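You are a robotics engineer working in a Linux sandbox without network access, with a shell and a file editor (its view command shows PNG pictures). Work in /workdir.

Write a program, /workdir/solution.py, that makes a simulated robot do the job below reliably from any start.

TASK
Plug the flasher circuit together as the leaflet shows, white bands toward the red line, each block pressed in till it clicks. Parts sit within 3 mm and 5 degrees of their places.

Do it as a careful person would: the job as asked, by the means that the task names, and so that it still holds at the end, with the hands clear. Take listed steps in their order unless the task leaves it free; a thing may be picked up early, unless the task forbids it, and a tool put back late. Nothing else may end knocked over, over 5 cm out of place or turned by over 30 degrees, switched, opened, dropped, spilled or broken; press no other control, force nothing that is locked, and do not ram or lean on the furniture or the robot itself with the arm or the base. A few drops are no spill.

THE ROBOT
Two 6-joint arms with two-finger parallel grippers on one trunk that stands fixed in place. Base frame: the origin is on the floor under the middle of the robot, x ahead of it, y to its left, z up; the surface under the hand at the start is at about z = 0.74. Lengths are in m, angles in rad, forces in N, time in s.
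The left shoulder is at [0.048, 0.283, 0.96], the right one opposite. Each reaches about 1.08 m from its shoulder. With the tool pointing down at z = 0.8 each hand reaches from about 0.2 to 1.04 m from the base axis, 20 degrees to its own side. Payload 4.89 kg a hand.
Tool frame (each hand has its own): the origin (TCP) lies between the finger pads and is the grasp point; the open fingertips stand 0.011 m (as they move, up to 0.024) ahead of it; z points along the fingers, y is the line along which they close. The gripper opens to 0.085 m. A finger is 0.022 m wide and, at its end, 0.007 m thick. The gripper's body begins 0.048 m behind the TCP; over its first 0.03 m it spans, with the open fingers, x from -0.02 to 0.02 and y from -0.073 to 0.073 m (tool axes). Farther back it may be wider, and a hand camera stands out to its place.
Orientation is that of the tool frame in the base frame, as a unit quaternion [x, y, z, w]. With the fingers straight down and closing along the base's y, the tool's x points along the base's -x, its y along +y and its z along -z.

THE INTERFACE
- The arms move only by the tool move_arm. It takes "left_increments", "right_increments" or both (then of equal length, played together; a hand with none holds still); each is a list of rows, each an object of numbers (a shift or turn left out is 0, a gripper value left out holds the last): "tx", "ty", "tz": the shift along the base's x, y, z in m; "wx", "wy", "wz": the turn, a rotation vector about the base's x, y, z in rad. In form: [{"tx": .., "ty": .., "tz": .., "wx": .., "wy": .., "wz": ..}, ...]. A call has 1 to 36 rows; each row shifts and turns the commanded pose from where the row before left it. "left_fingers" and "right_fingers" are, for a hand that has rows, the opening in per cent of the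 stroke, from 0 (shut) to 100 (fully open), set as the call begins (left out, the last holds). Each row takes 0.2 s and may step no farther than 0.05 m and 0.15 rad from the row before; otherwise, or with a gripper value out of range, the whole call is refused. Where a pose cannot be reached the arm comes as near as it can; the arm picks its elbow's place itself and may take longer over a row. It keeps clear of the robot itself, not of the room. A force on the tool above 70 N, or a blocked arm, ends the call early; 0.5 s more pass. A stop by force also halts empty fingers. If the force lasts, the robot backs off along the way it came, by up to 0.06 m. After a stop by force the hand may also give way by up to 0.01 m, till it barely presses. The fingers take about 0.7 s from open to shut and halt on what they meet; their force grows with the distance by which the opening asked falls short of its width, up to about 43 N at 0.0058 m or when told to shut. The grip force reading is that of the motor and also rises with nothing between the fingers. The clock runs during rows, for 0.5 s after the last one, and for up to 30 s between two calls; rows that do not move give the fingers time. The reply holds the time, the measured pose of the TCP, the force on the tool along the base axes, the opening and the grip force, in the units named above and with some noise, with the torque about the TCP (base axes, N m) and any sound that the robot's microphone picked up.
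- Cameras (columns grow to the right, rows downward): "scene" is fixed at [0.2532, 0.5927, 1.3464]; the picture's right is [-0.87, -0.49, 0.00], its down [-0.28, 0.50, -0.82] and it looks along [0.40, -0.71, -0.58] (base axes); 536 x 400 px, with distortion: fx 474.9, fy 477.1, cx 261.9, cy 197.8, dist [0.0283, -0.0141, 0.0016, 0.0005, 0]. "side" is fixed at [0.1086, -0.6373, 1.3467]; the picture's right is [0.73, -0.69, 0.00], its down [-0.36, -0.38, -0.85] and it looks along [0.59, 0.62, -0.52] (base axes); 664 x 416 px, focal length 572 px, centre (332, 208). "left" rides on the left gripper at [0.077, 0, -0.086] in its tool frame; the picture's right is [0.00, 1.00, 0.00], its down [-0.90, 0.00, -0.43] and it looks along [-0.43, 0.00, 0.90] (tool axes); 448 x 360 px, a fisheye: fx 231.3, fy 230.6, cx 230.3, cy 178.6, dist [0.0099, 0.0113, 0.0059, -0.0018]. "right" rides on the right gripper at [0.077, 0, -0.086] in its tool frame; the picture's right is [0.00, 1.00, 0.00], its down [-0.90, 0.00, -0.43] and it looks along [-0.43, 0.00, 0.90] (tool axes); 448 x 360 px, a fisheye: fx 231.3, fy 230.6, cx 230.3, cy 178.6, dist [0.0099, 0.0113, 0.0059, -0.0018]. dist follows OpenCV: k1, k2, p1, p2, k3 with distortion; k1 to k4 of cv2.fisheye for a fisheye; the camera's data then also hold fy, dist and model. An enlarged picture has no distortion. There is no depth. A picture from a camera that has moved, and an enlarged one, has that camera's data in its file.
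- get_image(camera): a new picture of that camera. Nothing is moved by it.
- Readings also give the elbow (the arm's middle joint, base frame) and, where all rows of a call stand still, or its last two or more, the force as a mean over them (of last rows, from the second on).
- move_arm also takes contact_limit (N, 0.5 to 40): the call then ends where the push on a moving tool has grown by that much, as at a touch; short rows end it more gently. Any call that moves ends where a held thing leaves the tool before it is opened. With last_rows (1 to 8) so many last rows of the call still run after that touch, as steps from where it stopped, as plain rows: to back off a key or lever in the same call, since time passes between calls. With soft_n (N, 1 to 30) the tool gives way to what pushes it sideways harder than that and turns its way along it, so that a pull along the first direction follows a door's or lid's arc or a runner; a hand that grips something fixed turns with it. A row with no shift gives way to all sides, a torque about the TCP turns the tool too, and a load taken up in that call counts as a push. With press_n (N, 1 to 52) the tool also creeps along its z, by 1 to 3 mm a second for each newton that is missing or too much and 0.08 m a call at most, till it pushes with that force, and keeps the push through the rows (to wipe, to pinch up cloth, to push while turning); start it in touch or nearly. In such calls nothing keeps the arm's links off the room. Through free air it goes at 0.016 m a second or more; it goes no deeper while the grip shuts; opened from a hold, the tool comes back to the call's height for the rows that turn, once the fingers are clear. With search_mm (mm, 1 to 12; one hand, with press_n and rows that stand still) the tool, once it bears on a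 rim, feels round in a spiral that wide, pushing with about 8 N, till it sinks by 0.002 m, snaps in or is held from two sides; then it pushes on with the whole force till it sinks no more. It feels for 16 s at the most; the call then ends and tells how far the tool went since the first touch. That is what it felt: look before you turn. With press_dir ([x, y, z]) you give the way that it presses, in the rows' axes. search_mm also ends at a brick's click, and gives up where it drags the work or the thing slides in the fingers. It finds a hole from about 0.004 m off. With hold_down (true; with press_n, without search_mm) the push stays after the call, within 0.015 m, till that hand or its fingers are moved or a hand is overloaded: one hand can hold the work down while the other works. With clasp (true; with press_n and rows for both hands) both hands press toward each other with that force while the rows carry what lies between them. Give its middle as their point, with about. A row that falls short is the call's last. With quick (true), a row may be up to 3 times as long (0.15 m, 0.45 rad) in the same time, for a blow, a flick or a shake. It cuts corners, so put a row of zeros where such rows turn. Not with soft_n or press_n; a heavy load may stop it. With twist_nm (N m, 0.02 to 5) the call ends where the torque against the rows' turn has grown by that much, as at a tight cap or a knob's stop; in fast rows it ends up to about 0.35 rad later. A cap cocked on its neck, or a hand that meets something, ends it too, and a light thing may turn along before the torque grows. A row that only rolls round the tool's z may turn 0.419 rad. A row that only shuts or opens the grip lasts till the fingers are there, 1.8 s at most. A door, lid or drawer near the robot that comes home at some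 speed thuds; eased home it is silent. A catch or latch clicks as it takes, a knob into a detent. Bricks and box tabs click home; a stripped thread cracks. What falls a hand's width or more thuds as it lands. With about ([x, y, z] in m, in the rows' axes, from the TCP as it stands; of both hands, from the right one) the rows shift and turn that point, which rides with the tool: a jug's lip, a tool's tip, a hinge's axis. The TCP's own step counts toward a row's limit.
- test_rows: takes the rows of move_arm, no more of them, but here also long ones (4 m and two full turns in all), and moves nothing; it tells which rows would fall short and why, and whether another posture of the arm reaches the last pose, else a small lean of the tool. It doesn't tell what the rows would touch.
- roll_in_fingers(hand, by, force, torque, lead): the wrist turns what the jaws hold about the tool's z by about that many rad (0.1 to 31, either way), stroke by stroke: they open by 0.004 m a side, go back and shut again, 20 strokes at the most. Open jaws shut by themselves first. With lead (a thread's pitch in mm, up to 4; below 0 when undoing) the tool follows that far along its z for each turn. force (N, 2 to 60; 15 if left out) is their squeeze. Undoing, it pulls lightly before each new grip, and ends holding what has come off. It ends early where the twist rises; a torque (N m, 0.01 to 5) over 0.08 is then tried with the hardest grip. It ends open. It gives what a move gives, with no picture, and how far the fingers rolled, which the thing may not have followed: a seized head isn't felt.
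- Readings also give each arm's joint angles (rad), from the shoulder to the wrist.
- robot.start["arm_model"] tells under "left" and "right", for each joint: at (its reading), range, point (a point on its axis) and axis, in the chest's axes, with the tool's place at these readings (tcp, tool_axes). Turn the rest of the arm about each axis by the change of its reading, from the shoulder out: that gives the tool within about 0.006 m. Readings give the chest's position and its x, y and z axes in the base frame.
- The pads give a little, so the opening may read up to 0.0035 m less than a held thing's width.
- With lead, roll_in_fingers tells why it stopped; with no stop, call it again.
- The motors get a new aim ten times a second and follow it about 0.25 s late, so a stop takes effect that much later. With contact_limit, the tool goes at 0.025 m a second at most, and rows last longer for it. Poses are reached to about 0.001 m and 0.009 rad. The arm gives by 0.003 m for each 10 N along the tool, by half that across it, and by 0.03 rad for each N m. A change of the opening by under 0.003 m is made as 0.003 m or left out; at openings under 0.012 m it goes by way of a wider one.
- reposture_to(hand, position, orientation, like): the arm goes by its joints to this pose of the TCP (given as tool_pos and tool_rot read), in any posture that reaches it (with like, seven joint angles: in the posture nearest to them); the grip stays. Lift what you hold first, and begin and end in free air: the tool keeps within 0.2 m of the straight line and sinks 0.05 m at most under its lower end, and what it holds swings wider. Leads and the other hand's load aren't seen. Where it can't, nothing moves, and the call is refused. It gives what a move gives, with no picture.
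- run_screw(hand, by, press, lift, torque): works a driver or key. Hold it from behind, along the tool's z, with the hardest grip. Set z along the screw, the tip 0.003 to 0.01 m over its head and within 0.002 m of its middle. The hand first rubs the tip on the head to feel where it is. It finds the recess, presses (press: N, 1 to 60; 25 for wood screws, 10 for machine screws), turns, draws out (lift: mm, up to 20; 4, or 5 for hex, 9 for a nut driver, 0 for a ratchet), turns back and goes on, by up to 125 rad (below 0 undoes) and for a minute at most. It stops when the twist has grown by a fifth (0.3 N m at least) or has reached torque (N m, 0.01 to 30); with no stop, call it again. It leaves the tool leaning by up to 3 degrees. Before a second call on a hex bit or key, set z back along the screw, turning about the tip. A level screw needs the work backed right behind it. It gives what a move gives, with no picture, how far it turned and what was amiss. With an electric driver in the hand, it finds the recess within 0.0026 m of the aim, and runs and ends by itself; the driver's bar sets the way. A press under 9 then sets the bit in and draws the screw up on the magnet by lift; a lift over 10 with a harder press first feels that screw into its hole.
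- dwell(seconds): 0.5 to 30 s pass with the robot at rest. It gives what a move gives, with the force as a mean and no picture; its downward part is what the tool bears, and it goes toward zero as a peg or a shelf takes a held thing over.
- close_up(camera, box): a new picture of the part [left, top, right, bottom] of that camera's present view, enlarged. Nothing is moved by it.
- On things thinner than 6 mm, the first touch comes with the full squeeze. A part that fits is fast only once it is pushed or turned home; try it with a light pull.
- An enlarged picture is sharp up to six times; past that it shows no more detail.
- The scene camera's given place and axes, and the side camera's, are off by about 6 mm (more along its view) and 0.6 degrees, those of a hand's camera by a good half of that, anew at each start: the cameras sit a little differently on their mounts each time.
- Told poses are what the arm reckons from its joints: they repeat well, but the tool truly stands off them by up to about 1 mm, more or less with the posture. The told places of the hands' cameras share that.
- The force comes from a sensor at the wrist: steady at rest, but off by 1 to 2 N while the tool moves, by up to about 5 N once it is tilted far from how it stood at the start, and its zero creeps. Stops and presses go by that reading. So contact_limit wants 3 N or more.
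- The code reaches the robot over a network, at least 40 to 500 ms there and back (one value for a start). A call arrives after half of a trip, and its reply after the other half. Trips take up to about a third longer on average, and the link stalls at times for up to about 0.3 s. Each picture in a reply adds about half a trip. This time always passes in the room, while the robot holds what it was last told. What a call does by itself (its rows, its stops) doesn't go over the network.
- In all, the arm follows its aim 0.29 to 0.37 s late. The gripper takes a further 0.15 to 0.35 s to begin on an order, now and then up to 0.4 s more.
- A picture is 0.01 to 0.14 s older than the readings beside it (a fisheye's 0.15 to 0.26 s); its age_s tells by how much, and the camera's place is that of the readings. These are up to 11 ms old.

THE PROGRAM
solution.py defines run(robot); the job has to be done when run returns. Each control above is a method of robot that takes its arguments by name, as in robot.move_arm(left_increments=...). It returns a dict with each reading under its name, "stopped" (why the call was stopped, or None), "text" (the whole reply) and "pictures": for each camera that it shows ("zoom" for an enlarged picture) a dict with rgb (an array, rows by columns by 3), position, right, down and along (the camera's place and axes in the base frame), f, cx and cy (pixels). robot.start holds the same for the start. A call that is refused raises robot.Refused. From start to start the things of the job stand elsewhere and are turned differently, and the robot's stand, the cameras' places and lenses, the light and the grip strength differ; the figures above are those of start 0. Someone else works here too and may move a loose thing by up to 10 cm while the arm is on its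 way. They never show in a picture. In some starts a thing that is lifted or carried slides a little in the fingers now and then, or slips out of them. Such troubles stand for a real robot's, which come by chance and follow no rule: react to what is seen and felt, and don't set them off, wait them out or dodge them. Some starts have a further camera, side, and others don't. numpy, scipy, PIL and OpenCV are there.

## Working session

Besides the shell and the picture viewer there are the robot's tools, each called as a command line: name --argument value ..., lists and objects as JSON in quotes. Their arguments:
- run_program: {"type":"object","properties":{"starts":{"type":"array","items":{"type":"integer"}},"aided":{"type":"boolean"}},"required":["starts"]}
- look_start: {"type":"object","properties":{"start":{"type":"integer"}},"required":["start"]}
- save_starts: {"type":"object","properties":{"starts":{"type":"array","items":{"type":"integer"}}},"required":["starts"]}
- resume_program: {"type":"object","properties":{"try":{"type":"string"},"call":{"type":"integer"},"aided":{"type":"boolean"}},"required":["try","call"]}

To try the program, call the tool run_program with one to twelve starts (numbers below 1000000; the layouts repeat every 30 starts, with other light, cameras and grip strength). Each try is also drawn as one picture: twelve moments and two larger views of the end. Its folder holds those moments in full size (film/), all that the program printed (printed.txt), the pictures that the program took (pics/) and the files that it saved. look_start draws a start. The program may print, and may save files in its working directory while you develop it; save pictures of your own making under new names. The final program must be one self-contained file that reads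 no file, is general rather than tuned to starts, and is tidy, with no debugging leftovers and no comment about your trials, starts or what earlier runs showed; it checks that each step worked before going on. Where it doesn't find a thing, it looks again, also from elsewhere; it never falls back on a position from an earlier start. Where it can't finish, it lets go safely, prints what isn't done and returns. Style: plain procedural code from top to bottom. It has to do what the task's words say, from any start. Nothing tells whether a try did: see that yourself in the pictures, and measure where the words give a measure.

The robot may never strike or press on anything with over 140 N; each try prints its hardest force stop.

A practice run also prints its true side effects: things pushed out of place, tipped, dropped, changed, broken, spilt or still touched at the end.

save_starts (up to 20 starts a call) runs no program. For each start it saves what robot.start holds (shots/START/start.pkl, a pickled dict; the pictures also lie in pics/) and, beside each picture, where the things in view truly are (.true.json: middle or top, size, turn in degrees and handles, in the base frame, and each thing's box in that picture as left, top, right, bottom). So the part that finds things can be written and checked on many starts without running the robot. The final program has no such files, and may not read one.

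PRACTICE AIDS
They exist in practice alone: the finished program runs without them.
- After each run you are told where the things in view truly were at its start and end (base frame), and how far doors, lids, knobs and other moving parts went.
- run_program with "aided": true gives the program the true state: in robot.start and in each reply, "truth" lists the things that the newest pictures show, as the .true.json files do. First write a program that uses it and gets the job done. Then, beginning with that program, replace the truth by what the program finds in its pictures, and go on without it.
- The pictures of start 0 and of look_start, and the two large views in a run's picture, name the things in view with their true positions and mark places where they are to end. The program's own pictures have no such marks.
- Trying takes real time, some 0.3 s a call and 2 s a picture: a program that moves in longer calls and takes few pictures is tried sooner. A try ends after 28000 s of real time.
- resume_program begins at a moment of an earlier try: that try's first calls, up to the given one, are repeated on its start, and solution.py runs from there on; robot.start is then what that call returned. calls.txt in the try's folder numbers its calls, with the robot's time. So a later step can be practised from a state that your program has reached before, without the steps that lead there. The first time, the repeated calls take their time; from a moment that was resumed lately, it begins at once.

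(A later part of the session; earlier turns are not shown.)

```bash
cd /workdir && sed -n 1,520p solution.py
```

```text
"""Plugs the flasher circuit together with two hands.

A block that lies on its side is picked up by its ends and passed to the other
hand, which takes it from the top and presses it into its socket. Everything is
located with the hand cameras, which are first calibrated on the panel's print.
A pose is a 4 x 4 matrix in the base frame; lengths are in metres.
"""
import functools
import itertools

import cv2
import numpy as np
from scipy.optimize import least_squares
from scipy.spatial.transform import Rotation

MM = 0.001
HANDS = ("left", "right")
OTHER = {"left": "right", "right": "left"}
SIDE = {"left": 1.0, "right": -1.0}
UP = np.array([0.0, 0.0, 1.0])
DOWN = np.diag([-1.0, 1.0, -1.0])
STROKE = 0.085
NOMINAL_TABLE = 0.74
TRAVEL_HEIGHT = 0.13
CLEARANCE = 2 * MM
FINGERTIP = 23.5 * MM
# Boxes round a finger: half width, inner and outer face from the pad, near and far end from the tip.
FINGER = np.array([[11, 0, 7.5, 0, 38], [7.5, 7.5, 14, 6.5, 38], [20, 0, 34, 38, 70], [20, 10, 48, 70, 100]]) * MM
# Boxes round the knuckles, the wrist and the camera: middle and half sizes in the tool's frame.
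WRIST = np.array([[0, 0, -80, 20, 68, 30], [0, 0, -175, 48, 48, 100], [70, 0, -100, 42, 28, 40]]) * MM
# A window sill overhangs the back of the table, and the leaflet is a card that leans back from its foot.
TABLE_DEPTH, SILL_OVERHANG = 0.6, 0.07
CARD_WIDTH, CARD_HEIGHT, CARD_LEAN = 0.42, 0.31, 0.5
# Ways to look over the table: the tool's yaw, its places ahead of the panel and its places to the side.
SURVEYS = ((0.0, (-0.1, 0.02, 0.13), (0.12, 0.33)), (0.5, (-0.13, -0.01, 0.11), (0.02, 0.23, 0.44)),
           (-0.5, (-0.1, 0.02, 0.14), (0.07, 0.22, 0.38)))

# Panel frame: origin in the middle of its top, y toward the red line.
PANEL_SIZE = np.array([264, 214, 24]) * MM
POSTS = np.array([[-118, 90], [-118, -92]]) * MM
TRACES = np.array(
    [[-108, 90, 90, 90], [-108, -92, 90, -92]]
    + [[s * x0, y0, s * x1, y1] for s in (-1, 1) for x0, y0, x1, y1 in (
        (90, 88, 90, 75), (30, 88, 30, 75), (90, 45, 90, 29), (30, 45, 30, -18),
        (90, -1, 90, -40), (90, -76, 90, -90), (88, -20, 72, -20), (43, -20, 32, -20),
        (27, -22, 4, -35.6), (-4, -40.4, -27, -54.2), (32, -56, 85, -56))]) * MM
# The leaflet's steps in their order: kind of block, and name, x, y and turn of its sockets.
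LEAFLET = (
    ("blue", (("R2", -30, 60, 90), ("R3", 30, 60, 90))),
    ("yellow", (("R1", -90, 60, 90), ("R4", 90, 60, 90))),
    ("lamp", (("D1", -90, 14, 90), ("D2", 90, 14, 90))),
    ("capacitor", (("C1", -57.5, -20, 0), ("C2", 57.5, -20, 0))),
    ("transistor", (("T1", -90, -58, 90), ("T2", 90, -58, 90))),
)

# Block frame: origin in the middle of the body, x toward the white band, pins along -z.
HALF_WIDTH, HALF_HEIGHT, PIN_LENGTH, PIN_RADIUS, BEVEL = np.array([9, 12, 12, 1.6, 1.2]) * MM
KINDS = ("blue", "yellow", "lamp", "capacitor", "transistor", "purple")
BANDED = ("lamp", "transistor")
HALF_LENGTH = {kind: (19 if kind == "transistor" else 16) * MM for kind in KINDS}
PINS = {kind: np.array([13, 2, -13] if kind == "transistor" else [9.5, -9.5]) * MM for kind in KINDS}
# The white band: its two edges from the block's end, and how far it reaches down the sides.
BAND = np.array([9, 2, 8]) * MM
# The part on a block's top: its x, half length, half width and height.
PARTS = {kind: np.array([0, 6, 2.5, 5]) * MM for kind in KINDS}
PARTS.update(lamp=np.array([-4, 3, 3, 10]) * MM, capacitor=np.array([0, 9, 3, 7]) * MM,
             transistor=np.array([-4, 3.5, 3.5, 6]) * MM)
# Styles of hold: the block's axes along which the fingers close and point, and its depth ahead of the TCP.
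STYLES = {"top": (1, 2, 17.5 * MM), "ends": (0, 1, 18.5 * MM)}
HOLDER_SIZE = np.array([152, 128, 17]) * MM
# Hue, its tolerance and least saturation. A lamp is known by its red part.
COLOURS = {"blue": (222, 17, 0.32), "yellow": (47, 12, 0.42), "lamp": (358, 13, 0.5), "capacitor": (17, 11, 0.4),
           "transistor": (149, 21, 0.26), "purple": (295, 52, 0.2), "red": (352, 16, 0.25), "wood": (41, 22, 0.13)}
# The same for blocks that glare makes pale.
PALE_COLOURS = {"blue": (221.5, 23, 0.27), "yellow": (51, 20.5, 0.14), "lamp": (355, 21.5, 0.22),
                "capacitor": (12.5, 19, 0.12), "transistor": (154, 35.5, 0.14), "purple": (295, 51.5, 0.15)}
# Brightness and two colour differences, weighted so that shadows count for less than paint.
CONTRAST = np.array([[0.33, 0.33, 0.33], [1.0, -1.0, 0.0], [0.5, 0.5, -1.0]])
# Sorts of edge on a block with their weights, and the feature maps that follow the eight of edges.
OUTLINE, PIN, STRIPE, CREASE = range(4)
EDGE_WEIGHTS = np.array([1.0, 0.0, 1.5, 0.3])
PAINT, WHITE, RED = 8, 9, 10
SEARCH_WEIGHTS = np.array([1.0, 0.8, 1.0, 0.7, 0, 0, 0, 0, 0.6, 1.0, 1.0])


# ---------------------------------------------------------------- geometry

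def turn(vector):
    return Rotation.from_rotvec(vector).as_matrix()


def rotvec(matrix):
    return Rotation.from_matrix(matrix[:3, :3]).as_rotvec()


def pose_of(position=(0, 0, 0), axes=np.eye(3)):
    pose = np.eye(4)
    pose[:3, :3], pose[:3, 3] = axes, position
    return pose


def flat_pose(x, y, z, yaw):
    return pose_of((x, y, z), turn(UP * yaw))


def twist_pose(twist):
    return pose_of(twist[:3], turn(twist[3:]))


def shifted(pose, offset):
    return pose_of(pose[:3, 3] + offset, pose[:3, :3])


def yaw_of(pose):
    return np.arctan2(pose[1, 0], pose[0, 0])


def wrap(angle):
    return (angle + np.pi) % (2 * np.pi) - np.pi


def unit(vectors):
    return vectors / (np.linalg.norm(vectors, axis=-1, keepdims=True) + 1e-12)


def to_base(pose, points):
    return points @ pose[:3, :3].T + pose[:3, 3]


def to_local(pose, points):
    return (points - pose[:3, 3]) @ pose[:3, :3]


def apart(a, b):
    return np.linalg.norm(a[:3, 3] - b[:3, 3])


def angle_between(a, b):
    return np.linalg.norm(rotvec(a[:3, :3].T @ b[:3, :3]))


def grid(*axes):
    return np.stack(np.meshgrid(*axes, indexing="ij"), -1).reshape(-1, len(axes)).astype(float)


def spread(low, high, step):
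    return np.linspace(low, high, int(np.ceil((high - low) / step - 1e-6)) + 1)


def tool_pose(position, yaw=0.0, tilt=(0, 0, 0)):
    """The fingers point down, turned by yaw and then leaned by the rotation vector tilt."""
    return pose_of(position, turn(tilt) @ turn(UP * yaw) @ DOWN)


def yaw_and_tilt(pose):
    axis = np.cross(-UP, pose[:3, 2])
    tilt = unit(axis) * np.arctan2(np.linalg.norm(axis), -pose[2, 2])
    return yaw_of(turn(-tilt) @ pose[:3, :3] @ DOWN), tilt


def box_distance(box, points):
    """Signed distance of the points from a box, given as its pose and its half sizes."""
    gaps = np.abs(to_local(box[0], points)) - box[1]
    return np.linalg.norm(np.maximum(gaps, 0), axis=-1) + np.minimum(gaps.max(-1), 0)


def hidden_by(box, eye, points):
    """Which of the points the box hides from the eye."""
    start, ray = to_local(box[0], points), (eye - points) @ box[0][:3, :3]
    ray = np.where(np.abs(ray) < 1e-9, 1e-9, ray)
    a, b = (-box[1] - start) / ray, (box[1] - start) / ray
    enter, leave = np.minimum(a, b).max(-1), np.maximum(a, b).min(-1)
    return (enter < leave) & (leave > 0) & (enter < 1)


def box_points(boxes, step):
    return np.concatenate([to_base(pose, grid(*(spread(-h, h, step) for h in half))) for pose, half in boxes])


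def finger_boxes(pose, opening):
    """Boxes round both fingers of a tool at that pose."""
    return [(pose @ pose_of((0, side * (opening + inner + outer) / 2, FINGERTIP - (near + far) / 2)),
             np.array([half, (outer - inner) / 2, (far - near) / 2]))
            for half, inner, outer, near, far in FINGER for side in (-1, 1)]


@functools.cache
def hand_points(opening):
    """Points that fill the fingers, the wrist and the camera, in the tool's frame."""
    wrist = [(pose_of(box[:3]), box[3:]) for box in WRIST]
    return np.r_[box_points(finger_boxes(np.eye(4), opening), 4 * MM), box_points(wrist, 10 * MM)]


# ---------------------------------------------------------------- arms

def arm_chain(model, joints):
    """The tool's pose in the chest's axes and its Jacobian at the given joint angles."""
    frame, axes, points = np.eye(4), [], []
    for axis, point, angle in zip(np.array(model["axis"]), np.array(model["point"]), joints - model["at"]):
        axes.append(frame[:3, :3] @ axis)
        points.append(to_base(frame, point))
        rotation = cv2.Rodrigues(axis * angle)[0]
        frame = frame @ pose_of(point - rotation @ point, rotation)
    tool = frame @ pose_of(model["tcp"], np.array(model["tool_axes"]).T)
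    return tool, np.hstack([np.cross(axes, tool[:3, 3] - points), axes]).T


def solve_joints(job, hand, pose):
    """Joint angles for the pose in the arm's starting posture, or None if it is out of easy reach."""
    model = job["arm_model"][hand]
    goal = np.linalg.inv(job["chest"]) @ pose
    joints = np.array(model["at"])
    joints[6] += yaw_and_tilt(arm_chain(model, joints)[0])[0] * -job["roll_sign"][hand]
    joints[6] += yaw_and_tilt(goal)[0] * job["roll_sign"][hand]
    for _ in range(30):
        tool, jacobian = arm_chain(model, joints)
        error = np.r_[goal[:3, 3] - tool[:3, 3], rotvec(goal[:3, :3] @ tool[:3, :3].T)]
        if np.abs(error).max() < 5e-4:
            joints[6] = wrap(joints[6])
            limits = np.array(model["range"])
            free = np.delete(np.minimum(joints - limits[:, 0], limits[:, 1] - joints), 2)
            return joints if free.min() > 0.06 and free[2] > 0.3 else None
        step = jacobian.T @ np.linalg.solve(jacobian @ jacobian.T + 1e-4 * np.eye(6), error)
        joints = joints + step * min(1.0, 0.4 / np.abs(step).max())
    return None


def tool(job, hand):
    reading = job["reading"]
    return pose_of(reading[hand + "_tool_pos"], Rotation.from_quat(reading[hand + "_tool_rot"]).as_matrix())


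def nearer_hand(point):
    return "left" if point[1] > 0 else "right"


def width(job, hand):
    return job["reading"][hand + "_gripper_width"]


def way_to(job, hand, goal):
    """Poses from the hand's present one to the goal, with the wrist rolling the way it is free to."""
    start = tool(job, hand)
    (yaw0, tilt0), (yaw1, tilt1) = yaw_and_tilt(start), yaw_and_tilt(goal)
    swing = wrap(yaw1 - yaw0)
    joints = solve_joints(job, hand, goal)
    if joints is not None:
        roll = (joints[6] - job["reading"][hand + "_joint angles"][6]) * job["roll_sign"][hand]
        swing += 2 * np.pi * np.round((roll - swing) / (2 * np.pi))
    steps = max(apart(start, goal) / 0.035, np.hypot(swing, np.linalg.norm(tilt1 - tilt0)) / 0.12, 1)
    return [tool_pose(start[:3, 3] + s * (goal[:3, 3] - start[:3, 3]), yaw0 + s * swing, tilt0 + s * (tilt1 - tilt0))
            for s in spread(0, 1, 1 / steps)]


def rows_along(poses):
    steps = [np.r_[b[:3, 3] - a[:3, 3], rotvec(b[:3, :3] @ a[:3, :3].T)] for a, b in zip(poses, poses[1:])]
    return [dict(zip(("tx", "ty", "tz", "wx", "wy", "wz"), map(float, step))) for step in steps]


def still(count):
    return [{"tx": 0.0} for _ in range(count)]


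def play(job, hand, rows, **options):
    """Plays the rows; returns why the robot stopped or refused, or None."""
    for first in range(0, len(rows), 36):
        try:
            job["reading"] = job["robot"].move_arm(**{hand + "_increments": rows[first:first + 36]}, **options)
        except job["robot"].Refused as refusal:
            return f"refused: {refusal}"
        if job["reading"]["stopped"]:
            break
    return job["reading"]["stopped"]


def furniture_gap(job, points):
    return min((box_distance(box, points).min() for box in job["furniture"].values()), default=np.inf)


def move(job, hand, goal, **options):
    """Moves the hand straight to the goal unless it would meet furniture; returns why it fell short, or None."""
    way, points = way_to(job, hand, goal), hand_points(round(width(job, hand), 3))
    gaps = [furniture_gap(job, to_base(pose, points)) for pose in way]
    if min(gaps) < min(gaps[0], 0) - 2 * MM:
        return "furniture is in the way"
    return play(job, hand, rows_along(way) + still(2), **options)


def set_fingers(job, hand, opening):
    play(job, hand, still(1), **{hand + "_fingers": float(np.clip(100 * opening / STROKE, 0, 100))})


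def backed(pose, distance):
    """The tool's pose drawn back along its fingers."""
    return pose @ pose_of((0, 0, -distance))


def travel(job, hand, goal):
    """Goes over the blocks and in front of the leaflet, then gently to the goal; returns whether it got there."""
    level, limit = job["table"] + TRAVEL_HEIGHT, job["panel"][0, 3] + 0.1
    start, end = (shifted(pose, UP * max(level - pose[2, 3], 0)) for pose in (tool(job, hand), goal))
    near_start, near_end = (shifted(pose, (min(limit - pose[0, 3], 0), 0, 0)) for pose in (start, end))
    near = apart(start, end) < 0.06 and angle_between(start, end) < 0.2
    brisk = [start] if near else [start, near_start, near_end]
    for pose, options in [(pose, {}) for pose in brisk] + [(pose, {"contact_limit": 8.0}) for pose in (end, goal)]:
        present = tool(job, hand)
        if apart(pose, present) > 3 * MM or angle_between(present, pose) > 0.03:
            if move(job, hand, pose, **options):
                return False
    return apart(goal, tool(job, hand)) < 6 * MM


def park(job, hand):
    return travel(job, hand, tool_pose((0.5, 0.48 * SIDE[hand], job["table"] + 0.26)))


# ---------------------------------------------------------------- cameras

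def project(view, points):
    local = to_local(view["pose"], points)
    x, y, z = local[..., 0], local[..., 1], local[..., 2]
    if view["fisheye"]:
        radius = np.hypot(x, y) + 1e-12
        angle = np.arctan2(radius, z)
        scale = angle * np.polyval(np.r_[view["dist"][::-1], 1.0], angle ** 2) / radius
    else:
        scale = 1 / np.maximum(z, 1e-3)
    return np.stack([view["cx"] + view["f"] * scale * x, view["cy"] + view["fy"] * scale * y], -1)


def in_picture(view, pixels, margin=2):
    rows, columns = view["rgb"].shape[:2]
    return np.all((pixels >= margin) & (pixels <= np.array([columns, rows]) - 1 - margin), -1)


def in_sight(view, points, covers=()):
    """Which of the points lie in the picture, hidden neither by the hand's own fingers nor by the covers."""
    seen = in_picture(view, project(view, points), 6)
    for cover in (*view["fingers"], *covers):
        seen &= ~hidden_by(cover, view["pose"][:3, 3], points)
    return seen


def sample(image, pixels):
    """Bilinear lookup at pixels, an array of rows by columns by 2."""
    return cv2.remap(image, pixels.astype(np.float32), None, cv2.INTER_LINEAR, borderMode=cv2.BORDER_REPLICATE)


def place_view(job, view):
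    """Gives the view the tool's and the camera's pose, by the camera's told pose and the calibration."""
    calibration = job["calibration"][view["hand"]]
    view["tool"] = shifted(view["told"], -calibration["offset"]) @ np.linalg.inv(calibration["told_mount"])
    view["pose"], view["fingers"] = view["tool"] @ calibration["mount"], finger_boxes(view["tool"], view["opening"])
    return view


def make_view(job, hand, picture):
    axes = np.array([picture["right"], picture["down"], picture["along"]]).T
    fisheye = picture.get("model") == "fisheye"
    shift = 0.0 if fisheye else 0.5
    return place_view(job, {
        "hand": hand, "rgb": np.asarray(picture["rgb"], np.float32), "opening": width(job, hand),
        "told": pose_of(picture["position"], Rotation.from_matrix(axes).as_matrix()),
        "fisheye": fisheye, "dist": picture.get("dist"), "f": picture["f"], "fy": picture.get("fy", picture["f"]),
        "cx": picture["cx"] - shift, "cy": picture["cy"] - shift})


def wide_view(job, hand):
    return make_view(job, hand, job["robot"].get_image(camera=hand)["pictures"][hand])


def close_view(job, hand, point, radius):
    """An enlarged picture of what lies within radius of the point."""
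    lens = dict(job["lens"][hand], pose=tool(job, hand) @ job["calibration"][hand]["mount"])
    size = np.array(lens["rgb"].shape[1::-1])
    middle = np.clip(project(lens, point), 12, size - 12)
    half = max(radius * lens["f"] / np.linalg.norm(point - lens["pose"][:3, 3]), 30)
    box = np.r_[np.maximum(middle - half, 0), np.minimum(middle + half, size)]
    reply = job["robot"].close_up(camera=hand, box=[int(round(edge)) for edge in box])
    return make_view(job, hand, reply["pictures"]["zoom"])


def plan_view(view, image, origin, shape, step):
    """The image laid out on the plane z = 0 of the pose origin, rows along its x and columns along its y."""
    points = grid(np.arange(shape[0]) * step, np.arange(shape[1]) * step, [0])
    pixels = project(view, to_base(origin, points)).reshape(*shape, 2)
    return sample(image, pixels), in_picture(view, pixels)


def best_peaks(response, offsets):
    """For each row of response, the offset of its peak (near ones preferred) and the peak's height."""
    inner = response[:, 1:-1]
    is_peak = (inner >= response[:, :-2]) & (inner > response[:, 2:])
    rating = np.where(is_peak, inner, 0) * np.exp(-0.7 * (offsets[1:-1] / offsets[-1]) ** 2)
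    rows, index = np.arange(len(response)), rating.argmax(1) + 1
    before, peak, after = (response[rows, index + k] for k in (-1, 0, 1))
    fraction = np.clip(0.5 * (before - after) / np.minimum(before - 2 * peak + after, -1e-9), -0.5, 0.5)
    return offsets[index] + fraction * (offsets[1] - offsets[0]), np.where(rating.max(1) > 0, peak, 0)


def match_lines(view, pose, points, tangents, targets):
    """Pairs model points with the picture's lines on which the targets lie (all in the model's frame)."""
    pixels = project(view, to_base(pose, targets))
    along = unit(project(view, to_base(pose, targets + tangents * 1e-4)) - pixels)
    scale = np.linalg.norm(to_base(pose, targets) - view["pose"][:3, 3], axis=1) / view["f"]
    return {"view": view, "points": points, "pixels": pixels,
            "normals": along[:, ::-1] * [1, -1] * scale[:, None]}


def line_errors(match, pose, view=None):
    pixels = project(view or match["view"], to_base(pose, match["points"]))
    return np.sum((pixels - match["pixels"]) * match["normals"], 1)


def fit_pose(matches, pose, prior, sigma, tolerance):
    """Robust fit of a pose to matched lines, drawn toward the prior by sigma (in the prior's axes)."""
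    local = np.linalg.inv(prior) @ pose
    twist = np.r_[local[:3, 3], rotvec(local)]
    trust = np.concatenate([match["weights"] for match in matches])

    def errors(twist):
        return np.concatenate([line_errors(match, prior @ twist_pose(twist)) for match in matches])

    error = errors(twist)
    jacobian = np.array([(errors(twist + 1e-5 * axis) - error) / 1e-5 for axis in np.eye(6)]).T
    step, stiffness = np.zeros(6), 1 / np.square(sigma)
    for _ in range(6):
        weights = trust / (1 + ((error + jacobian @ step) / tolerance) ** 2) ** 2 / (3 * tolerance) ** 2
        normal = jacobian.T @ (weights[:, None] * jacobian) + np.diag(stiffness)
        step = -np.linalg.solve(normal, jacobian.T @ (weights * error) + stiffness * twist)
    return prior @ twist_pose(twist + step)


# ---------------------------------------------------------------- panel

def socket_seat(socket):
    """The pose, in the panel's frame, of a block that is home in the socket."""
    _, x, y, angle = socket
    return flat_pose(x * MM, y * MM, HALF_HEIGHT, np.radians(angle))


def panel_probes():
    """Points on the printed traces and in the holes, with their tangents and half widths."""
    points, tangents, halves = [], [], []
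    for x0, y0, x1, y1 in TRACES:
        a, b = np.array([x0, y0, 0]), np.array([x1, y1, 0])
        for s in spread(0, np.linalg.norm(b - a), 4 * MM):
            points.append(a + s * unit(b - a)), tangents.append(unit(b - a)), halves.append(0.8 * MM)
    for kind, sockets in LEAFLET:
        for socket, pin, tangent in itertools.product(sockets, PINS[kind], np.eye(3)[:2]):
            points.append(to_base(socket_seat(socket), np.array([pin, 0, -HALF_HEIGHT])))
            tangents.append(tangent), halves.append(2.1 * MM)
    return np.array(points), np.array(tangents), np.array(halves)


def match_panel(view, pose, reach, covers):
    """Finds the panel's dark traces and holes within reach of where the pose puts them."""
    points, tangents, halves = panel_probes()
    across = np.cross(UP, tangents)
    offsets = np.linspace(-reach, reach, 31)
    blur = max(0.3 * MM * view["f"] / apart(view["pose"], pose), 0.6)
    shade = cv2.GaussianBlur(np.log(view["rgb"][..., 1] + 12), (0, 0), blur)

    def shade_at(multiple, extra=0.0):
        distance = offsets + (halves * multiple + extra)[:, None]
        return sample(shade, project(view, to_base(pose, points[:, None] + distance[..., None] * across[:, None])))

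    gap = max(0.6 * MM, apart(view["pose"], pose) / view["f"])
    left, right = shade_at(-1, -gap) - shade_at(-0.6), shade_at(1, gap) - shade_at(0.6)
    found, height = best_peaks((left + right) / 2 - 0.25 * np.abs(left - right), offsets)
    match = match_lines(view, pose, points, tangents, points + found[:, None] * across)
    match["weights"] = in_sight(view, to_base(pose, points), covers) * np.clip((height - 0.04) / 0.1, 0, 1)
    return match


def refine_panel(view, pose, reach=6 * MM, covers=()):
    """Fits the panel to one picture; returns its pose, how many probes agree with it, and their match."""
    prior = flat_pose(*pose[:3, 3], yaw_of(pose))
    for reach in (reach, reach, 3 * MM, 2 * MM, 1.2 * MM):
        match = match_panel(view, pose, reach, covers)
        pose = fit_pose([match], pose, prior, [0.02, 0.02, 0.006, 0.005, 0.005, 0.1], reach / 4)
    match["weights"] = match["weights"] * (np.abs(line_errors(match, pose)) < 0.35 * MM)
    return pose, match["weights"].sum(), match


def search_panel(view, height):
    """Looks for the panel's print anywhere on the table; returns its pose or None."""
    step, half = 2 * MM, 75
    origin = flat_pose(0.25, -0.5, height, 0)
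    shade, valid = plan_view(view, np.log(view["rgb"][..., 1] + 12), origin, (800, 1000), step / 2)
    ridges = np.minimum(cv2.morphologyEx(shade, cv2.MORPH_BLACKHAT, np.ones((7, 7))), 0.3) * valid
    ridges = cv2.resize(ridges, None, fx=0.5, fy=0.5, interpolation=cv2.INTER_AREA)
    ridges = cv2.GaussianBlur(ridges, (0, 0), 1.0) - cv2.GaussianBlur(ridges, (0, 0), 4.0)
    guesses = []
    for yaw in np.radians(np.arange(0, 360, 3)):
        pattern = np.zeros((2 * half + 1, 2 * half + 1), np.float32)
        for trace in TRACES:
            ends = trace.reshape(2, 2) @ turn(UP * yaw)[:2, :2].T / step + half
            cv2.line(pattern, *(tuple(map(int, end[::-1] * 16)) for end in ends), 1.0, 1, cv2.LINE_8, 4)
        _, score, _, (column, row) = cv2.minMaxLoc(cv2.matchTemplate(ridges, pattern, cv2.TM_CCORR))
        guesses.append((score / pattern.sum(), yaw, (row + half) * step, (column + half) * step))
    fits = [refine_panel(view, origin @ flat_pose(x, y, 0, yaw + flip))
            for _, yaw, x, y in sorted(guesses)[-4:] for flip in (0, np.pi)]
    pose, agreeing, _ = max(fits, key=lambda fit: fit[1])
    return pose if agreeing > 110 else None


def start_job(robot):
    """The state of the job: the robot, its cameras, and all that becomes known about the table."""
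    start = robot.start
    job = {"robot": robot, "reading": start, "arm_model": start["arm_model"], "roll_sign": {},
           "chest": pose_of(start["chest position"], np.array(start["chest axes"]).T),
           "calibration": {}, "lens": {}, "white": {},
           "table": NOMINAL_TABLE, "front": 0.0, "furniture": {}, "holders": [],
           "panel": flat_pose(0.65, 0, NOMINAL_TABLE + PANEL_SIZE[2], 0), "blocks": [], "plugged": {},
           "doubts": {kind: [] for kind in KINDS}, "elusive": None, "setbacks": []}
    for hand in HANDS:
        job["roll_sign"][hand] = np.sign(job["arm_model"][hand]["axis"][6][2])
        job["calibration"][hand] = {"offset": np.zeros(3), "told_mount": np.eye(4), "mount": np.eye(4)}
        job["lens"][hand] = wide_view(job, hand)
```

```bash
cd /workdir && sed -n 520,900p solution.py
```

```text
        job["lens"][hand] = wide_view(job, hand)
        mount = np.linalg.inv(tool(job, hand)) @ job["lens"][hand]["told"]
        job["calibration"][hand].update(told_mount=mount, mount=mount)
    return job


def find_panel(job, hands=HANDS):
    """Looks for the panel from above the middle of the table, then from further places."""
    for (x, y), hand in itertools.product(((0.62, 0.02), (0.68, 0.15), (0.55, -0.1)), hands):
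        park(job, OTHER[hand])
        move(job, hand, shifted(tool(job, hand), UP * (job["table"] + 0.31 - tool(job, hand)[2, 3])))
        move(job, hand, tool_pose((x, y * SIDE[hand], job["table"] + 0.31)))
        pose = search_panel(wide_view(job, hand), job["table"] + PANEL_SIZE[2])
        if pose is not None:
            job["panel"] = flat_pose(*pose[:2, 3], job["panel"][2, 3], yaw_of(pose))
            return True
    return False


def aim_camera(job, hand, point, distance, yaw=0.0, tilt=(0, 0, 0)):
    """The tool pose at which the point lies a little above the middle of the hand's picture."""
    pose = tool_pose((0, 0, 0), yaw, tilt)
    sight = to_base(pose @ job["calibration"][hand]["mount"], distance * unit(np.array([0, -0.2, 1])))
    return shifted(pose, point - sight)


def panel_white(view, panel):
    """The colour in which this camera sees the panel, which is the reference for all other colours."""
    pixels = project(view, to_base(panel, grid(spread(-0.1, 0.1, 0.01), spread(-0.08, 0.08, 0.01), [0])))
    colours = sample(view["rgb"], pixels[None])[0][in_picture(view, pixels)]
    return np.median(colours / colours.mean(1, keepdims=True).clip(1), 0)


def solve_calibration(job, hand, views, tools):
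    """Finds where the camera sits on the hand from views of the panel; returns the panel and the misfit."""
    calibration = job["calibration"][hand]
    axes = Rotation.from_matrix([t[:3, :3].T @ v["told"][:3, :3] for t, v in zip(tools, views)]).mean().as_matrix()
    system = np.vstack([np.c_[t[:3, :3], np.eye(3)] for t in tools] + [0.2 * np.eye(6)[3:]])
    gaps = np.concatenate([v["told"][:3, 3] - t[:3, 3] for t, v in zip(tools, views)] + [np.zeros(3)])
    solution = np.linalg.lstsq(system, gaps, rcond=None)[0]
    calibration.update(told_mount=pose_of(solution[:3], axes), offset=solution[3:])
    guesses = [shifted(job["panel"], offset) for offset in grid([-1, 0, 1], [-1, 0, 1], [0]) * 14 * MM]
    fits = [max((refine_panel(place_view(job, view), guess, 10 * MM) for guess in guesses), key=lambda fit: fit[1])
            for view in views]
    matches = [match for _, agreeing, match in fits if agreeing > 150]
    if len(matches) < 4:
        return None, np.inf

    def errors(x):
        mount, panel = calibration["told_mount"] @ twist_pose(x[:6]), flat_pose(*x[6:])
        placed = [dict(match["view"], pose=match["view"]["tool"] @ mount) for match in matches]
        return np.concatenate([match["weights"] * line_errors(match, panel, view)
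                               for match, view in zip(matches, placed)])

    fit = least_squares(errors, np.r_[np.zeros(6), job["panel"][:3, 3], yaw_of(job["panel"])], x_scale=MM)
    calibration["mount"] = calibration["told_mount"] @ twist_pose(fit.x[:6])
    return flat_pose(*fit.x[6:]), np.sqrt(np.mean(fit.fun ** 2))


def calibrate(job, hand):
    side, middle = SIDE[hand], job["panel"][:3, 3]
    park(job, OTHER[hand])
    views, tools = [], []
    for yaw, lean_x, lean_y in ((0, 0, 0), (0, 0, -0.3), (-1.4, 0, 0), (0, -0.65, 0), (1.4, -0.65, 0), (1.4, 0, 0)):
        pose = aim_camera(job, hand, middle, 0.25, yaw * side, (lean_x * side, lean_y, 0))
        if solve_joints(job, hand, pose) is not None and not move(job, hand, pose):
            views.append(close_view(job, hand, middle, 0.11))
            tools.append(tool(job, hand))
    panel, misfit = solve_calibration(job, hand, views, tools) if len(views) >= 4 else (None, np.inf)
    if misfit > 0.5 * MM:
        return False
    job["panel"], job["table"] = panel, panel[2, 3] - PANEL_SIZE[2]
    job["white"][hand] = panel_white(place_view(job, views[0]), panel)
    return True


# ---------------------------------------------------------------- recognising blocks

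def part_box(kind):
    """The electronic part on top of a block, as a box in the block's frame."""
    x, half_x, half_y, height = PARTS[kind]
    return pose_of((x, 0, HALF_HEIGHT + height / 2)), np.array([half_x, half_y, height / 2])


def colour_anchor(kind):
    """The point of a block at which its telling colour is seen."""
    return part_box(kind)[0][:3, 3] * (kind == "lamp")


def body_half(kind):
    return np.array([HALF_LENGTH[kind], HALF_WIDTH, HALF_HEIGHT])


def block_boxes(kind, pose):
    """Boxes round the body, the pins and the part of a block."""
    pins_half = np.array([PINS[kind][0] + PIN_RADIUS, PIN_RADIUS, PIN_LENGTH / 2])
    pins = pose_of((0, 0, -HALF_HEIGHT - PIN_LENGTH / 2)), pins_half
    return [(pose @ local, half) for local, half in ((np.eye(4), body_half(kind)), pins, part_box(kind))]


@functools.cache
def block_edges(kind):
    """Rows of point, tangent, two bounding normals, radius and sort along a block's edges."""
    rows, half, axes = [], body_half(kind), np.eye(3)
    x, y, z = axes
    for along, s1, s2 in itertools.product(range(3), (-1, 1), (-1, 1)):
        n1, n2 = s1 * axes[(along + 1) % 3], s2 * axes[(along + 2) % 3]
        for s in spread(-half[along] + 2 * MM, half[along] - 2 * MM, 2 * MM):
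            rows.append(np.r_[(n1 + n2) * (half - BEVEL) + s * axes[along], axes[along], n1, n2, BEVEL, OUTLINE])
    for pin, depth, side in itertools.product(PINS[kind], spread(2 * MM, 10.5 * MM, 0.8 * MM), (-1, 1)):
        rows.append(np.r_[pin, 0, -HALF_HEIGHT - depth, side * z, np.zeros(6), 0.65 * PIN_RADIUS, PIN])
    if kind in BANDED:
        inner, outer, foot = half[0] - BAND[0], half[0] - BAND[1], HALF_HEIGHT - BAND[2]
        for edge, s in itertools.product((inner, outer), spread(-7 * MM, 7 * MM, 2 * MM)):
            rows.append(np.r_[edge, s, HALF_HEIGHT, y, z, z, 0, STRIPE])
        for side, s in itertools.product((-1, 1), (0.2, 0.4, 0.6, 0.8)):
            rows.append(np.r_[inner, side * HALF_WIDTH, foot + s * BAND[2], z, side * y, side * y, 0, STRIPE])
            rows.append(np.r_[inner + s * (outer - inner), side * HALF_WIDTH, foot, x, side * y, side * y, 0, STRIPE])
    return np.array(rows)


def visible_edges(kind, pose, view, covers):
    """The block's edges that the view shows, as points, tangents, normals and sorts."""
    rows, eye = block_edges(kind), to_local(pose, view["pose"][:3, 3])
    core, tangents, n1, n2 = rows[:, :12].reshape(-1, 4, 3).transpose(1, 0, 2)
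    radius, sorts, sight = rows[:, 12:13], rows[:, 13].astype(int), unit(eye - core)
    facing = (np.sum(n1 * sight, 1) > 0.08).astype(int) + (np.sum(n2 * sight, 1) > 0.08)
    normals = unit(np.cross(tangents, sight))
    normals *= np.where(np.sum(normals * (n1 + n2), 1) < 0, -1, 1)[:, None]
    sorts = np.where((sorts == OUTLINE) & (facing == 2), CREASE, sorts)
    points = core + radius * np.where((sorts == CREASE)[:, None], unit(n1 + n2), normals)
    seen = np.where(sorts == PIN, ~hidden_by((np.eye(4), body_half(kind)), eye, points), facing > 0)
    seen &= ~hidden_by(part_box(kind), eye, points) & (np.abs(np.sum(tangents * sight, 1)) < 0.93)
    seen &= in_sight(view, to_base(pose, points), covers)
    return points[seen], tangents[seen], normals[seen], sorts[seen]


def match_edges(view, pose, points, tangents, normals, reach):
    """Finds a model's edges within reach of where the pose puts them."""
    offsets, pixel = np.linspace(-reach, reach, 25), apart(view["pose"], pose) / view["f"]
    blur = max(0.08 * reach / pixel, 0.7)
    image = cv2.GaussianBlur(view["rgb"], (0, 0), blur)
    lines = points[:, None] + offsets[:, None] * normals[:, None]
    profile = np.mean([sample(image, project(view, to_base(pose, lines + s * tangents[:, None])))
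                       for s in (-0.6 * MM, 0, 0.6 * MM)], 0)
    slope = np.linalg.norm(np.gradient(profile, offsets, axis=1) @ CONTRAST.T, axis=-1)
    brightness = profile.mean((1, 2))[:, None] + 20
    found, height = best_peaks(slope * np.hypot(blur * pixel, 0.15 * MM) / brightness, offsets)
    match = match_lines(view, pose, points, tangents, points + found[:, None] * normals)
    match["weights"] = np.clip((height - 0.02) / 0.08, 0, 1)
    return match


def match_block(kind, pose, view, covers, reach):
    points, tangents, normals, sorts = visible_edges(kind, pose, view, covers)
    if len(points) < 10:
        return None
    match = match_edges(view, pose, points, tangents, normals, reach)
    return dict(match, sorts=sorts, weights=match["weights"] * EDGE_WEIGHTS[sorts])


def refine_block(kind, prior, views, covers, sigma):
    """Fits a block's edges to the views."""
    pose = prior
    for reach in np.array([2.5, 1.5, 1.0, 0.8]) * MM:
        matches = [match for view in views if (match := match_block(kind, pose, view, covers, reach))]
        if not matches:
            break
        pose = fit_pose(matches, pose, prior, sigma, reach / 4)
    return pose


def colour_map(job, view, colour):
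    """How well each pixel has the colour, from 0 to 1."""
    image = cv2.GaussianBlur(view["rgb"] / job["white"][view["hand"]], (0, 0), 0.7) + 6
    hue, saturation, _ = cv2.split(cv2.cvtColor(image.astype(np.float32), cv2.COLOR_RGB2HSV))
    middle, tolerance, least = colour
    miss = np.abs((hue - middle + 180) % 360 - 180)
    return np.clip((tolerance - miss) / 3, 0, 1) * np.clip((saturation - least) / 0.06, 0, 1)


def feature_maps(job, kind, view, point):
    """Maps of edges in eight directions, paint, white and red; returns them and their scale."""
    scale = min(np.linalg.norm(point - view["pose"][:3, 3]) / view["f"] / (0.5 * MM), 1.0)
    images = view["rgb"] / job["white"][view["hand"]], *(colour_map(job, view, COLOURS[name]) for name in (kind, "red"))
    small, colour, red = (cv2.resize(image, None, fx=scale, fy=scale, interpolation=cv2.INTER_AREA) for image in images)
    dy, dx = np.gradient(cv2.GaussianBlur(np.log(small + 20), (0, 0), 0.6) @ CONTRAST.T, axis=(0, 1))
    edges = np.array([np.linalg.norm(dx * np.cos(a) + dy * np.sin(a), axis=-1) for a in np.arange(8) * np.pi / 8])
    edges = np.tanh(np.maximum(edges - 0.7 * np.roll(edges, 4, 0), 0) / 0.1)
    edges = [cv2.GaussianBlur(cv2.dilate(edge, np.ones((2, 2))), (0, 0), 0.8) for edge in edges]
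    light = small.min(-1) / cv2.blur(small.min(-1) + 5, (61, 61))
    neutral = np.clip((small.min(-1) / (small.max(-1) + 1) - 0.6) / 0.1, 0, 1)
    paint = np.clip((0.9 - light) / 0.3, 0, 1) * (1 - colour) if kind == "lamp" else colour
    return np.array(edges + [paint, neutral * np.clip((light - 0.9) / 0.4, 0, 1), red], np.float32), scale


@functools.cache
def block_patches(kind):
    """Rows of point, normal and feature map for spots on a block's faces, away from the lettering."""
    half, rows = body_half(kind), []
    for axis, side in itertools.product(range(3), (-1, 1)):
        ranges = [spread(2 * MM - h, h - 2 * MM, 3.5 * MM) for h in half]
        ranges[axis] = [side * half[axis]]
        for point in grid(*ranges):
            from_end, from_top = half[0] - point[0], half[2] - point[2]
            on_band = kind in BANDED and axis > 0 and from_end < BAND[0] + MM and from_top < BAND[2] + MM
            on_lettering, under_part = axis == 1 and abs(point[2]) < 6 * MM, axis == 2 and abs(point[1]) < 4 * MM
            if not (on_band or on_lettering or under_part):
                rows.append(np.r_[point, side * np.eye(3)[axis], PAINT])
    if kind in BANDED:
        along = half[0] - spread(BAND[1] + MM, BAND[0] - MM, 1.7 * MM)
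        rows += [np.r_[point, UP, WHITE] for point in grid(along, spread(-7 * MM, 7 * MM, 2.5 * MM), half[2:])]
        for point in grid(along, [-half[1], half[1]], half[2] - spread(MM, BAND[2] - MM, 1.5 * MM)):
            rows.append(np.r_[point, 0, np.sign(point[1]), 0, WHITE])
    if kind in ("lamp", "capacitor"):
        middle, size = part_box(kind)
        for point in grid(np.linspace(-0.6, 0.6, 5), [-0.4, 0.4], [-0.3, 0.1, 0.5]) * size:
            rows.append(np.r_[to_base(middle, point), 0, 0, 0, RED])
    return np.array(rows)


def visible_patches(kind, pose, view, covers):
    """The block's spots that the view shows, and their feature maps."""
    rows, eye = block_patches(kind), to_local(pose, view["pose"][:3, 3])
    spots, normals, layers = rows[:, :3], rows[:, 3:6], rows[:, 6].astype(int)
    on_face = (np.sum(normals * unit(eye - spots), 1) > 0.25) & ~hidden_by(part_box(kind), eye, spots)
    seen = np.where(layers == RED, ~hidden_by((np.eye(4), body_half(kind)), eye, spots), on_face)
    seen &= in_sight(view, to_base(pose, spots), covers)
    return spots[seen], layers[seen]


def has_colour(job, kind, pose, view):
    """Whether the view shows that kind's hue where a block at the pose has its paint, or a lamp its red part."""
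    spots, layers = visible_patches(kind, pose, view, ())
    pixels = project(view, to_base(pose, spots[layers == (RED if kind == "lamp" else PAINT)]))
    if len(pixels) == 0:
        return kind == "lamp"
    return np.mean(sample(colour_map(job, view, PALE_COLOURS[kind]), pixels[None]) > 0.5) > 0.4


def read_features(kind, pose, view, features, covers, shifts=np.zeros((1, 3))):
    """What the maps hold at the block's visible points, for each shift of the pose; also each point's sort."""
    maps, scale = features
    points, tangents, _, sorts = visible_edges(kind, pose, view, covers)
    along = project(view, to_base(pose, points + tangents * 1e-4)) - project(view, to_base(pose, points))
    directions = np.round(np.arctan2(along[:, 1], along[:, 0]) / (np.pi / 8) + 4).astype(int) % 8
    spots, layers = visible_patches(kind, pose, view, covers)
    pixels = project(view, to_base(pose, np.r_[points, spots]))
    moves = project(view, pose[:3, 3] + shifts) - project(view, pose[:3, 3])
    cells = ((pixels + moves[:, None] + 0.5) * scale).astype(int).clip(0, np.array(maps.shape[:0:-1]) - 1)
    return maps[np.r_[directions, layers], cells[..., 1], cells[..., 0]], np.r_[sorts, layers]


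def best_guesses(kind, poses, view, features, covers, shifts, count=6):
    """The poses that fit the view best, each moved by its best shift; near twins are left out."""
    rated, chosen = [], []
    for pose in poses:
        values, sorts = read_features(kind, pose, view, features, covers, shifts)
        scores = (values - 0.3) @ SEARCH_WEIGHTS[sorts]
        rated.append((scores.max(), shifted(pose, shifts[scores.argmax()])))
    for _, pose in sorted(rated, key=lambda pair: -pair[0]):
        if all(apart(pose, other) > 4 * MM or angle_between(other, pose) > 0.25 for other in chosen):
            chosen.append(pose)
        if len(chosen) == count:
            break
    return chosen


def judge_block(kind, pose, view, features, covers):
    """A score for comparing poses, the share of edges that fit, and whether the view truly shows such a block."""
    match = match_block(kind, pose, view, covers, 0.8 * MM)
    if match is None:
        return 0.0, 0.0, False
    hits = np.sum(match["weights"] * np.exp(-(line_errors(match, pose) / (0.4 * MM)) ** 2))
    most = max(EDGE_WEIGHTS[match["sorts"]].sum(), 1)
    values, sorts = (np.ravel(part) for part in read_features(kind, pose, view, features, covers))
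    score = hits - 0.35 * most + (values - 0.3) @ (SEARCH_WEIGHTS[sorts] * ((sorts == PIN) | (sorts >= PAINT)))
    return score, hits / most, min(score, hits) > 15 and hits / most > (0.33 if score > 40 else 0.45)


def best_fit(job, kind, views, poses, shifts, sigma, covers):
    """The pose, near one of those given, that suits the views best, with its score and each view's verdict."""
    features, fits = [feature_maps(job, kind, view, poses[0][:3, 3]) for view in views], []
    for guess in best_guesses(kind, poses, views[0], features[0], covers, shifts):
        pose = refine_block(kind, guess, views, covers, sigma(guess))
        scores, shares, sure = zip(*(judge_block(kind, pose, *pair, covers) for pair in zip(views, features)))
        fits.append({"pose": pose, "score": sum(scores), "share": min(shares), "views": views, "sure": sure})
    return max(fits, key=lambda fit: fit["score"])


def fit_block(job, kind, views, poses, shifts, sigma, covers=()):
    """The best pose near one of those given, if the first view shows such a block there; else None."""
    fit = best_fit(job, kind, views, poses, shifts, sigma, covers)
    return fit["pose"] if fit["sure"][0] else None


def image_shifts(view, pose, reach, step=0.8 * MM):
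    """Shifts of the pose across the camera's line of sight."""
    sight = unit(pose[:3, 3] - view["pose"][:3, 3])
    right = unit(np.cross(view["pose"][:3, 1], sight))
    steps = spread(-reach, reach, step)
    return grid(steps, steps) @ np.array([right, np.cross(sight, right)])


def fit_any_pose(job, kind, views, spot, covers):
    """Searches all orientations for a block that two views show near the spot, narrowing down in rounds."""
    random, features = np.random.default_rng(0), [feature_maps(job, kind, view, spot) for view in views]
    sight = unit(spot - views[0]["pose"][:3, 3])
    poses = [pose_of(spot + sight * random.uniform(-0.015, 0.008) - axes @ colour_anchor(kind), axes)
             for axes in Rotation.from_quat(random.normal(size=(8000, 4))).as_matrix()]
    shifts = image_shifts(views[0], pose_of(spot), 14 * MM, 1.4 * MM)
    depths = spread(-0.025, 0.025, MM)[:, None] * sight
    for count, scatter in ((40, 0.1), (12, 0.04)):
        best = [best_guesses(kind, [pose], views[1], features[1], covers, depths)[0]
                for pose in best_guesses(kind, poses, views[0], features[0], covers, shifts, count)]
        poses = [pose @ pose_of(axes=turn(random.normal(0, scatter, 3))) for pose in best for _ in range(40)]
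        shifts = image_shifts(views[0], pose_of(spot), 3 * MM, 0.6 * MM)
    return best_fit(job, kind, views, poses, shifts, lambda _: np.r_[np.full(3, 6 * MM), np.full(3, 0.15)], covers)


# ---------------------------------------------------------------- what lies where

def standing_box(top, size):
    """The box of that size whose top face has its middle at the pose top."""
    return shifted(top, -UP * size[2] / 2), size / 2


def supports(job):
    return [standing_box(job["panel"], PANEL_SIZE)] + [standing_box(top, HOLDER_SIZE) for top in job["holders"]]


def known_blocks(job):
    """The loose blocks and those that are plugged in."""
    return job["blocks"] + [{"kind": kind, "pose": job["panel"] @ seat} for kind, seat in job["plugged"].values()]


def post_boxes(job):
    return [(job["panel"] @ pose_of((*post, 7 * MM)), np.full(3, 7 * MM)) for post in POSTS]


def boxes_round(blocks):
    return [box for block in blocks for box in block_boxes(block["kind"], block["pose"])]


def obstacles(job, but=None):
    """Boxes round everything that stands on the table, but for one block."""
    return supports(job) + post_boxes(job) + boxes_round(block for block in known_blocks(job) if block is not but)


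def forget(job, block):
    job["blocks"] = [other for other in job["blocks"] if other is not block]


def loose(job, kind):
    return [block for block in job["blocks"] if block["kind"] == kind]


def in_holes(job, block):
    """Whether the block stands upright with its pins in a holder or the panel."""
    height = min(box_distance(box, block["pose"][:3, 3]) for box in supports(job))
    return block["pose"][2, 2] > 0.9 and height < HALF_HEIGHT + 8 * MM


def outline_distance(box, point):
    """Signed distance of the point from an upright box, seen from above."""
    return box_distance((box[0], np.r_[box[1][:2], 1.0]), point)


def refine_holder(view, top):
    """Fits the pose of a holder's top to the view; returns it if all four edges are there, else None."""
    half, prior = np.r_[HOLDER_SIZE[:2] / 2, 0], top
    normals = np.repeat([[1, 0, 0], [0, 1, 0], [-1, 0, 0], [0, -1, 0]], 25, 0)
    tangents = np.cross(UP, normals)
    points = (normals + tangents * np.tile(np.linspace(-0.95, 0.95, 25), 4)[:, None]) * half
    for reach in np.array([8, 5, 3, 2]) * MM:
        match = match_edges(view, top, points, tangents, normals, reach)
        match["weights"] *= in_sight(view, to_base(top, points))
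        top = fit_pose([match], top, prior, [0.01, 0.01, 1e-4, 1e-3, 1e-3, 0.05], reach / 4)
    agreeing = (match["weights"] > 0.2) & (np.abs(line_errors(match, top)) < 1.2 * MM)
    return top if agreeing.reshape(4, -1).mean(1).min() > 0.5 else None
```

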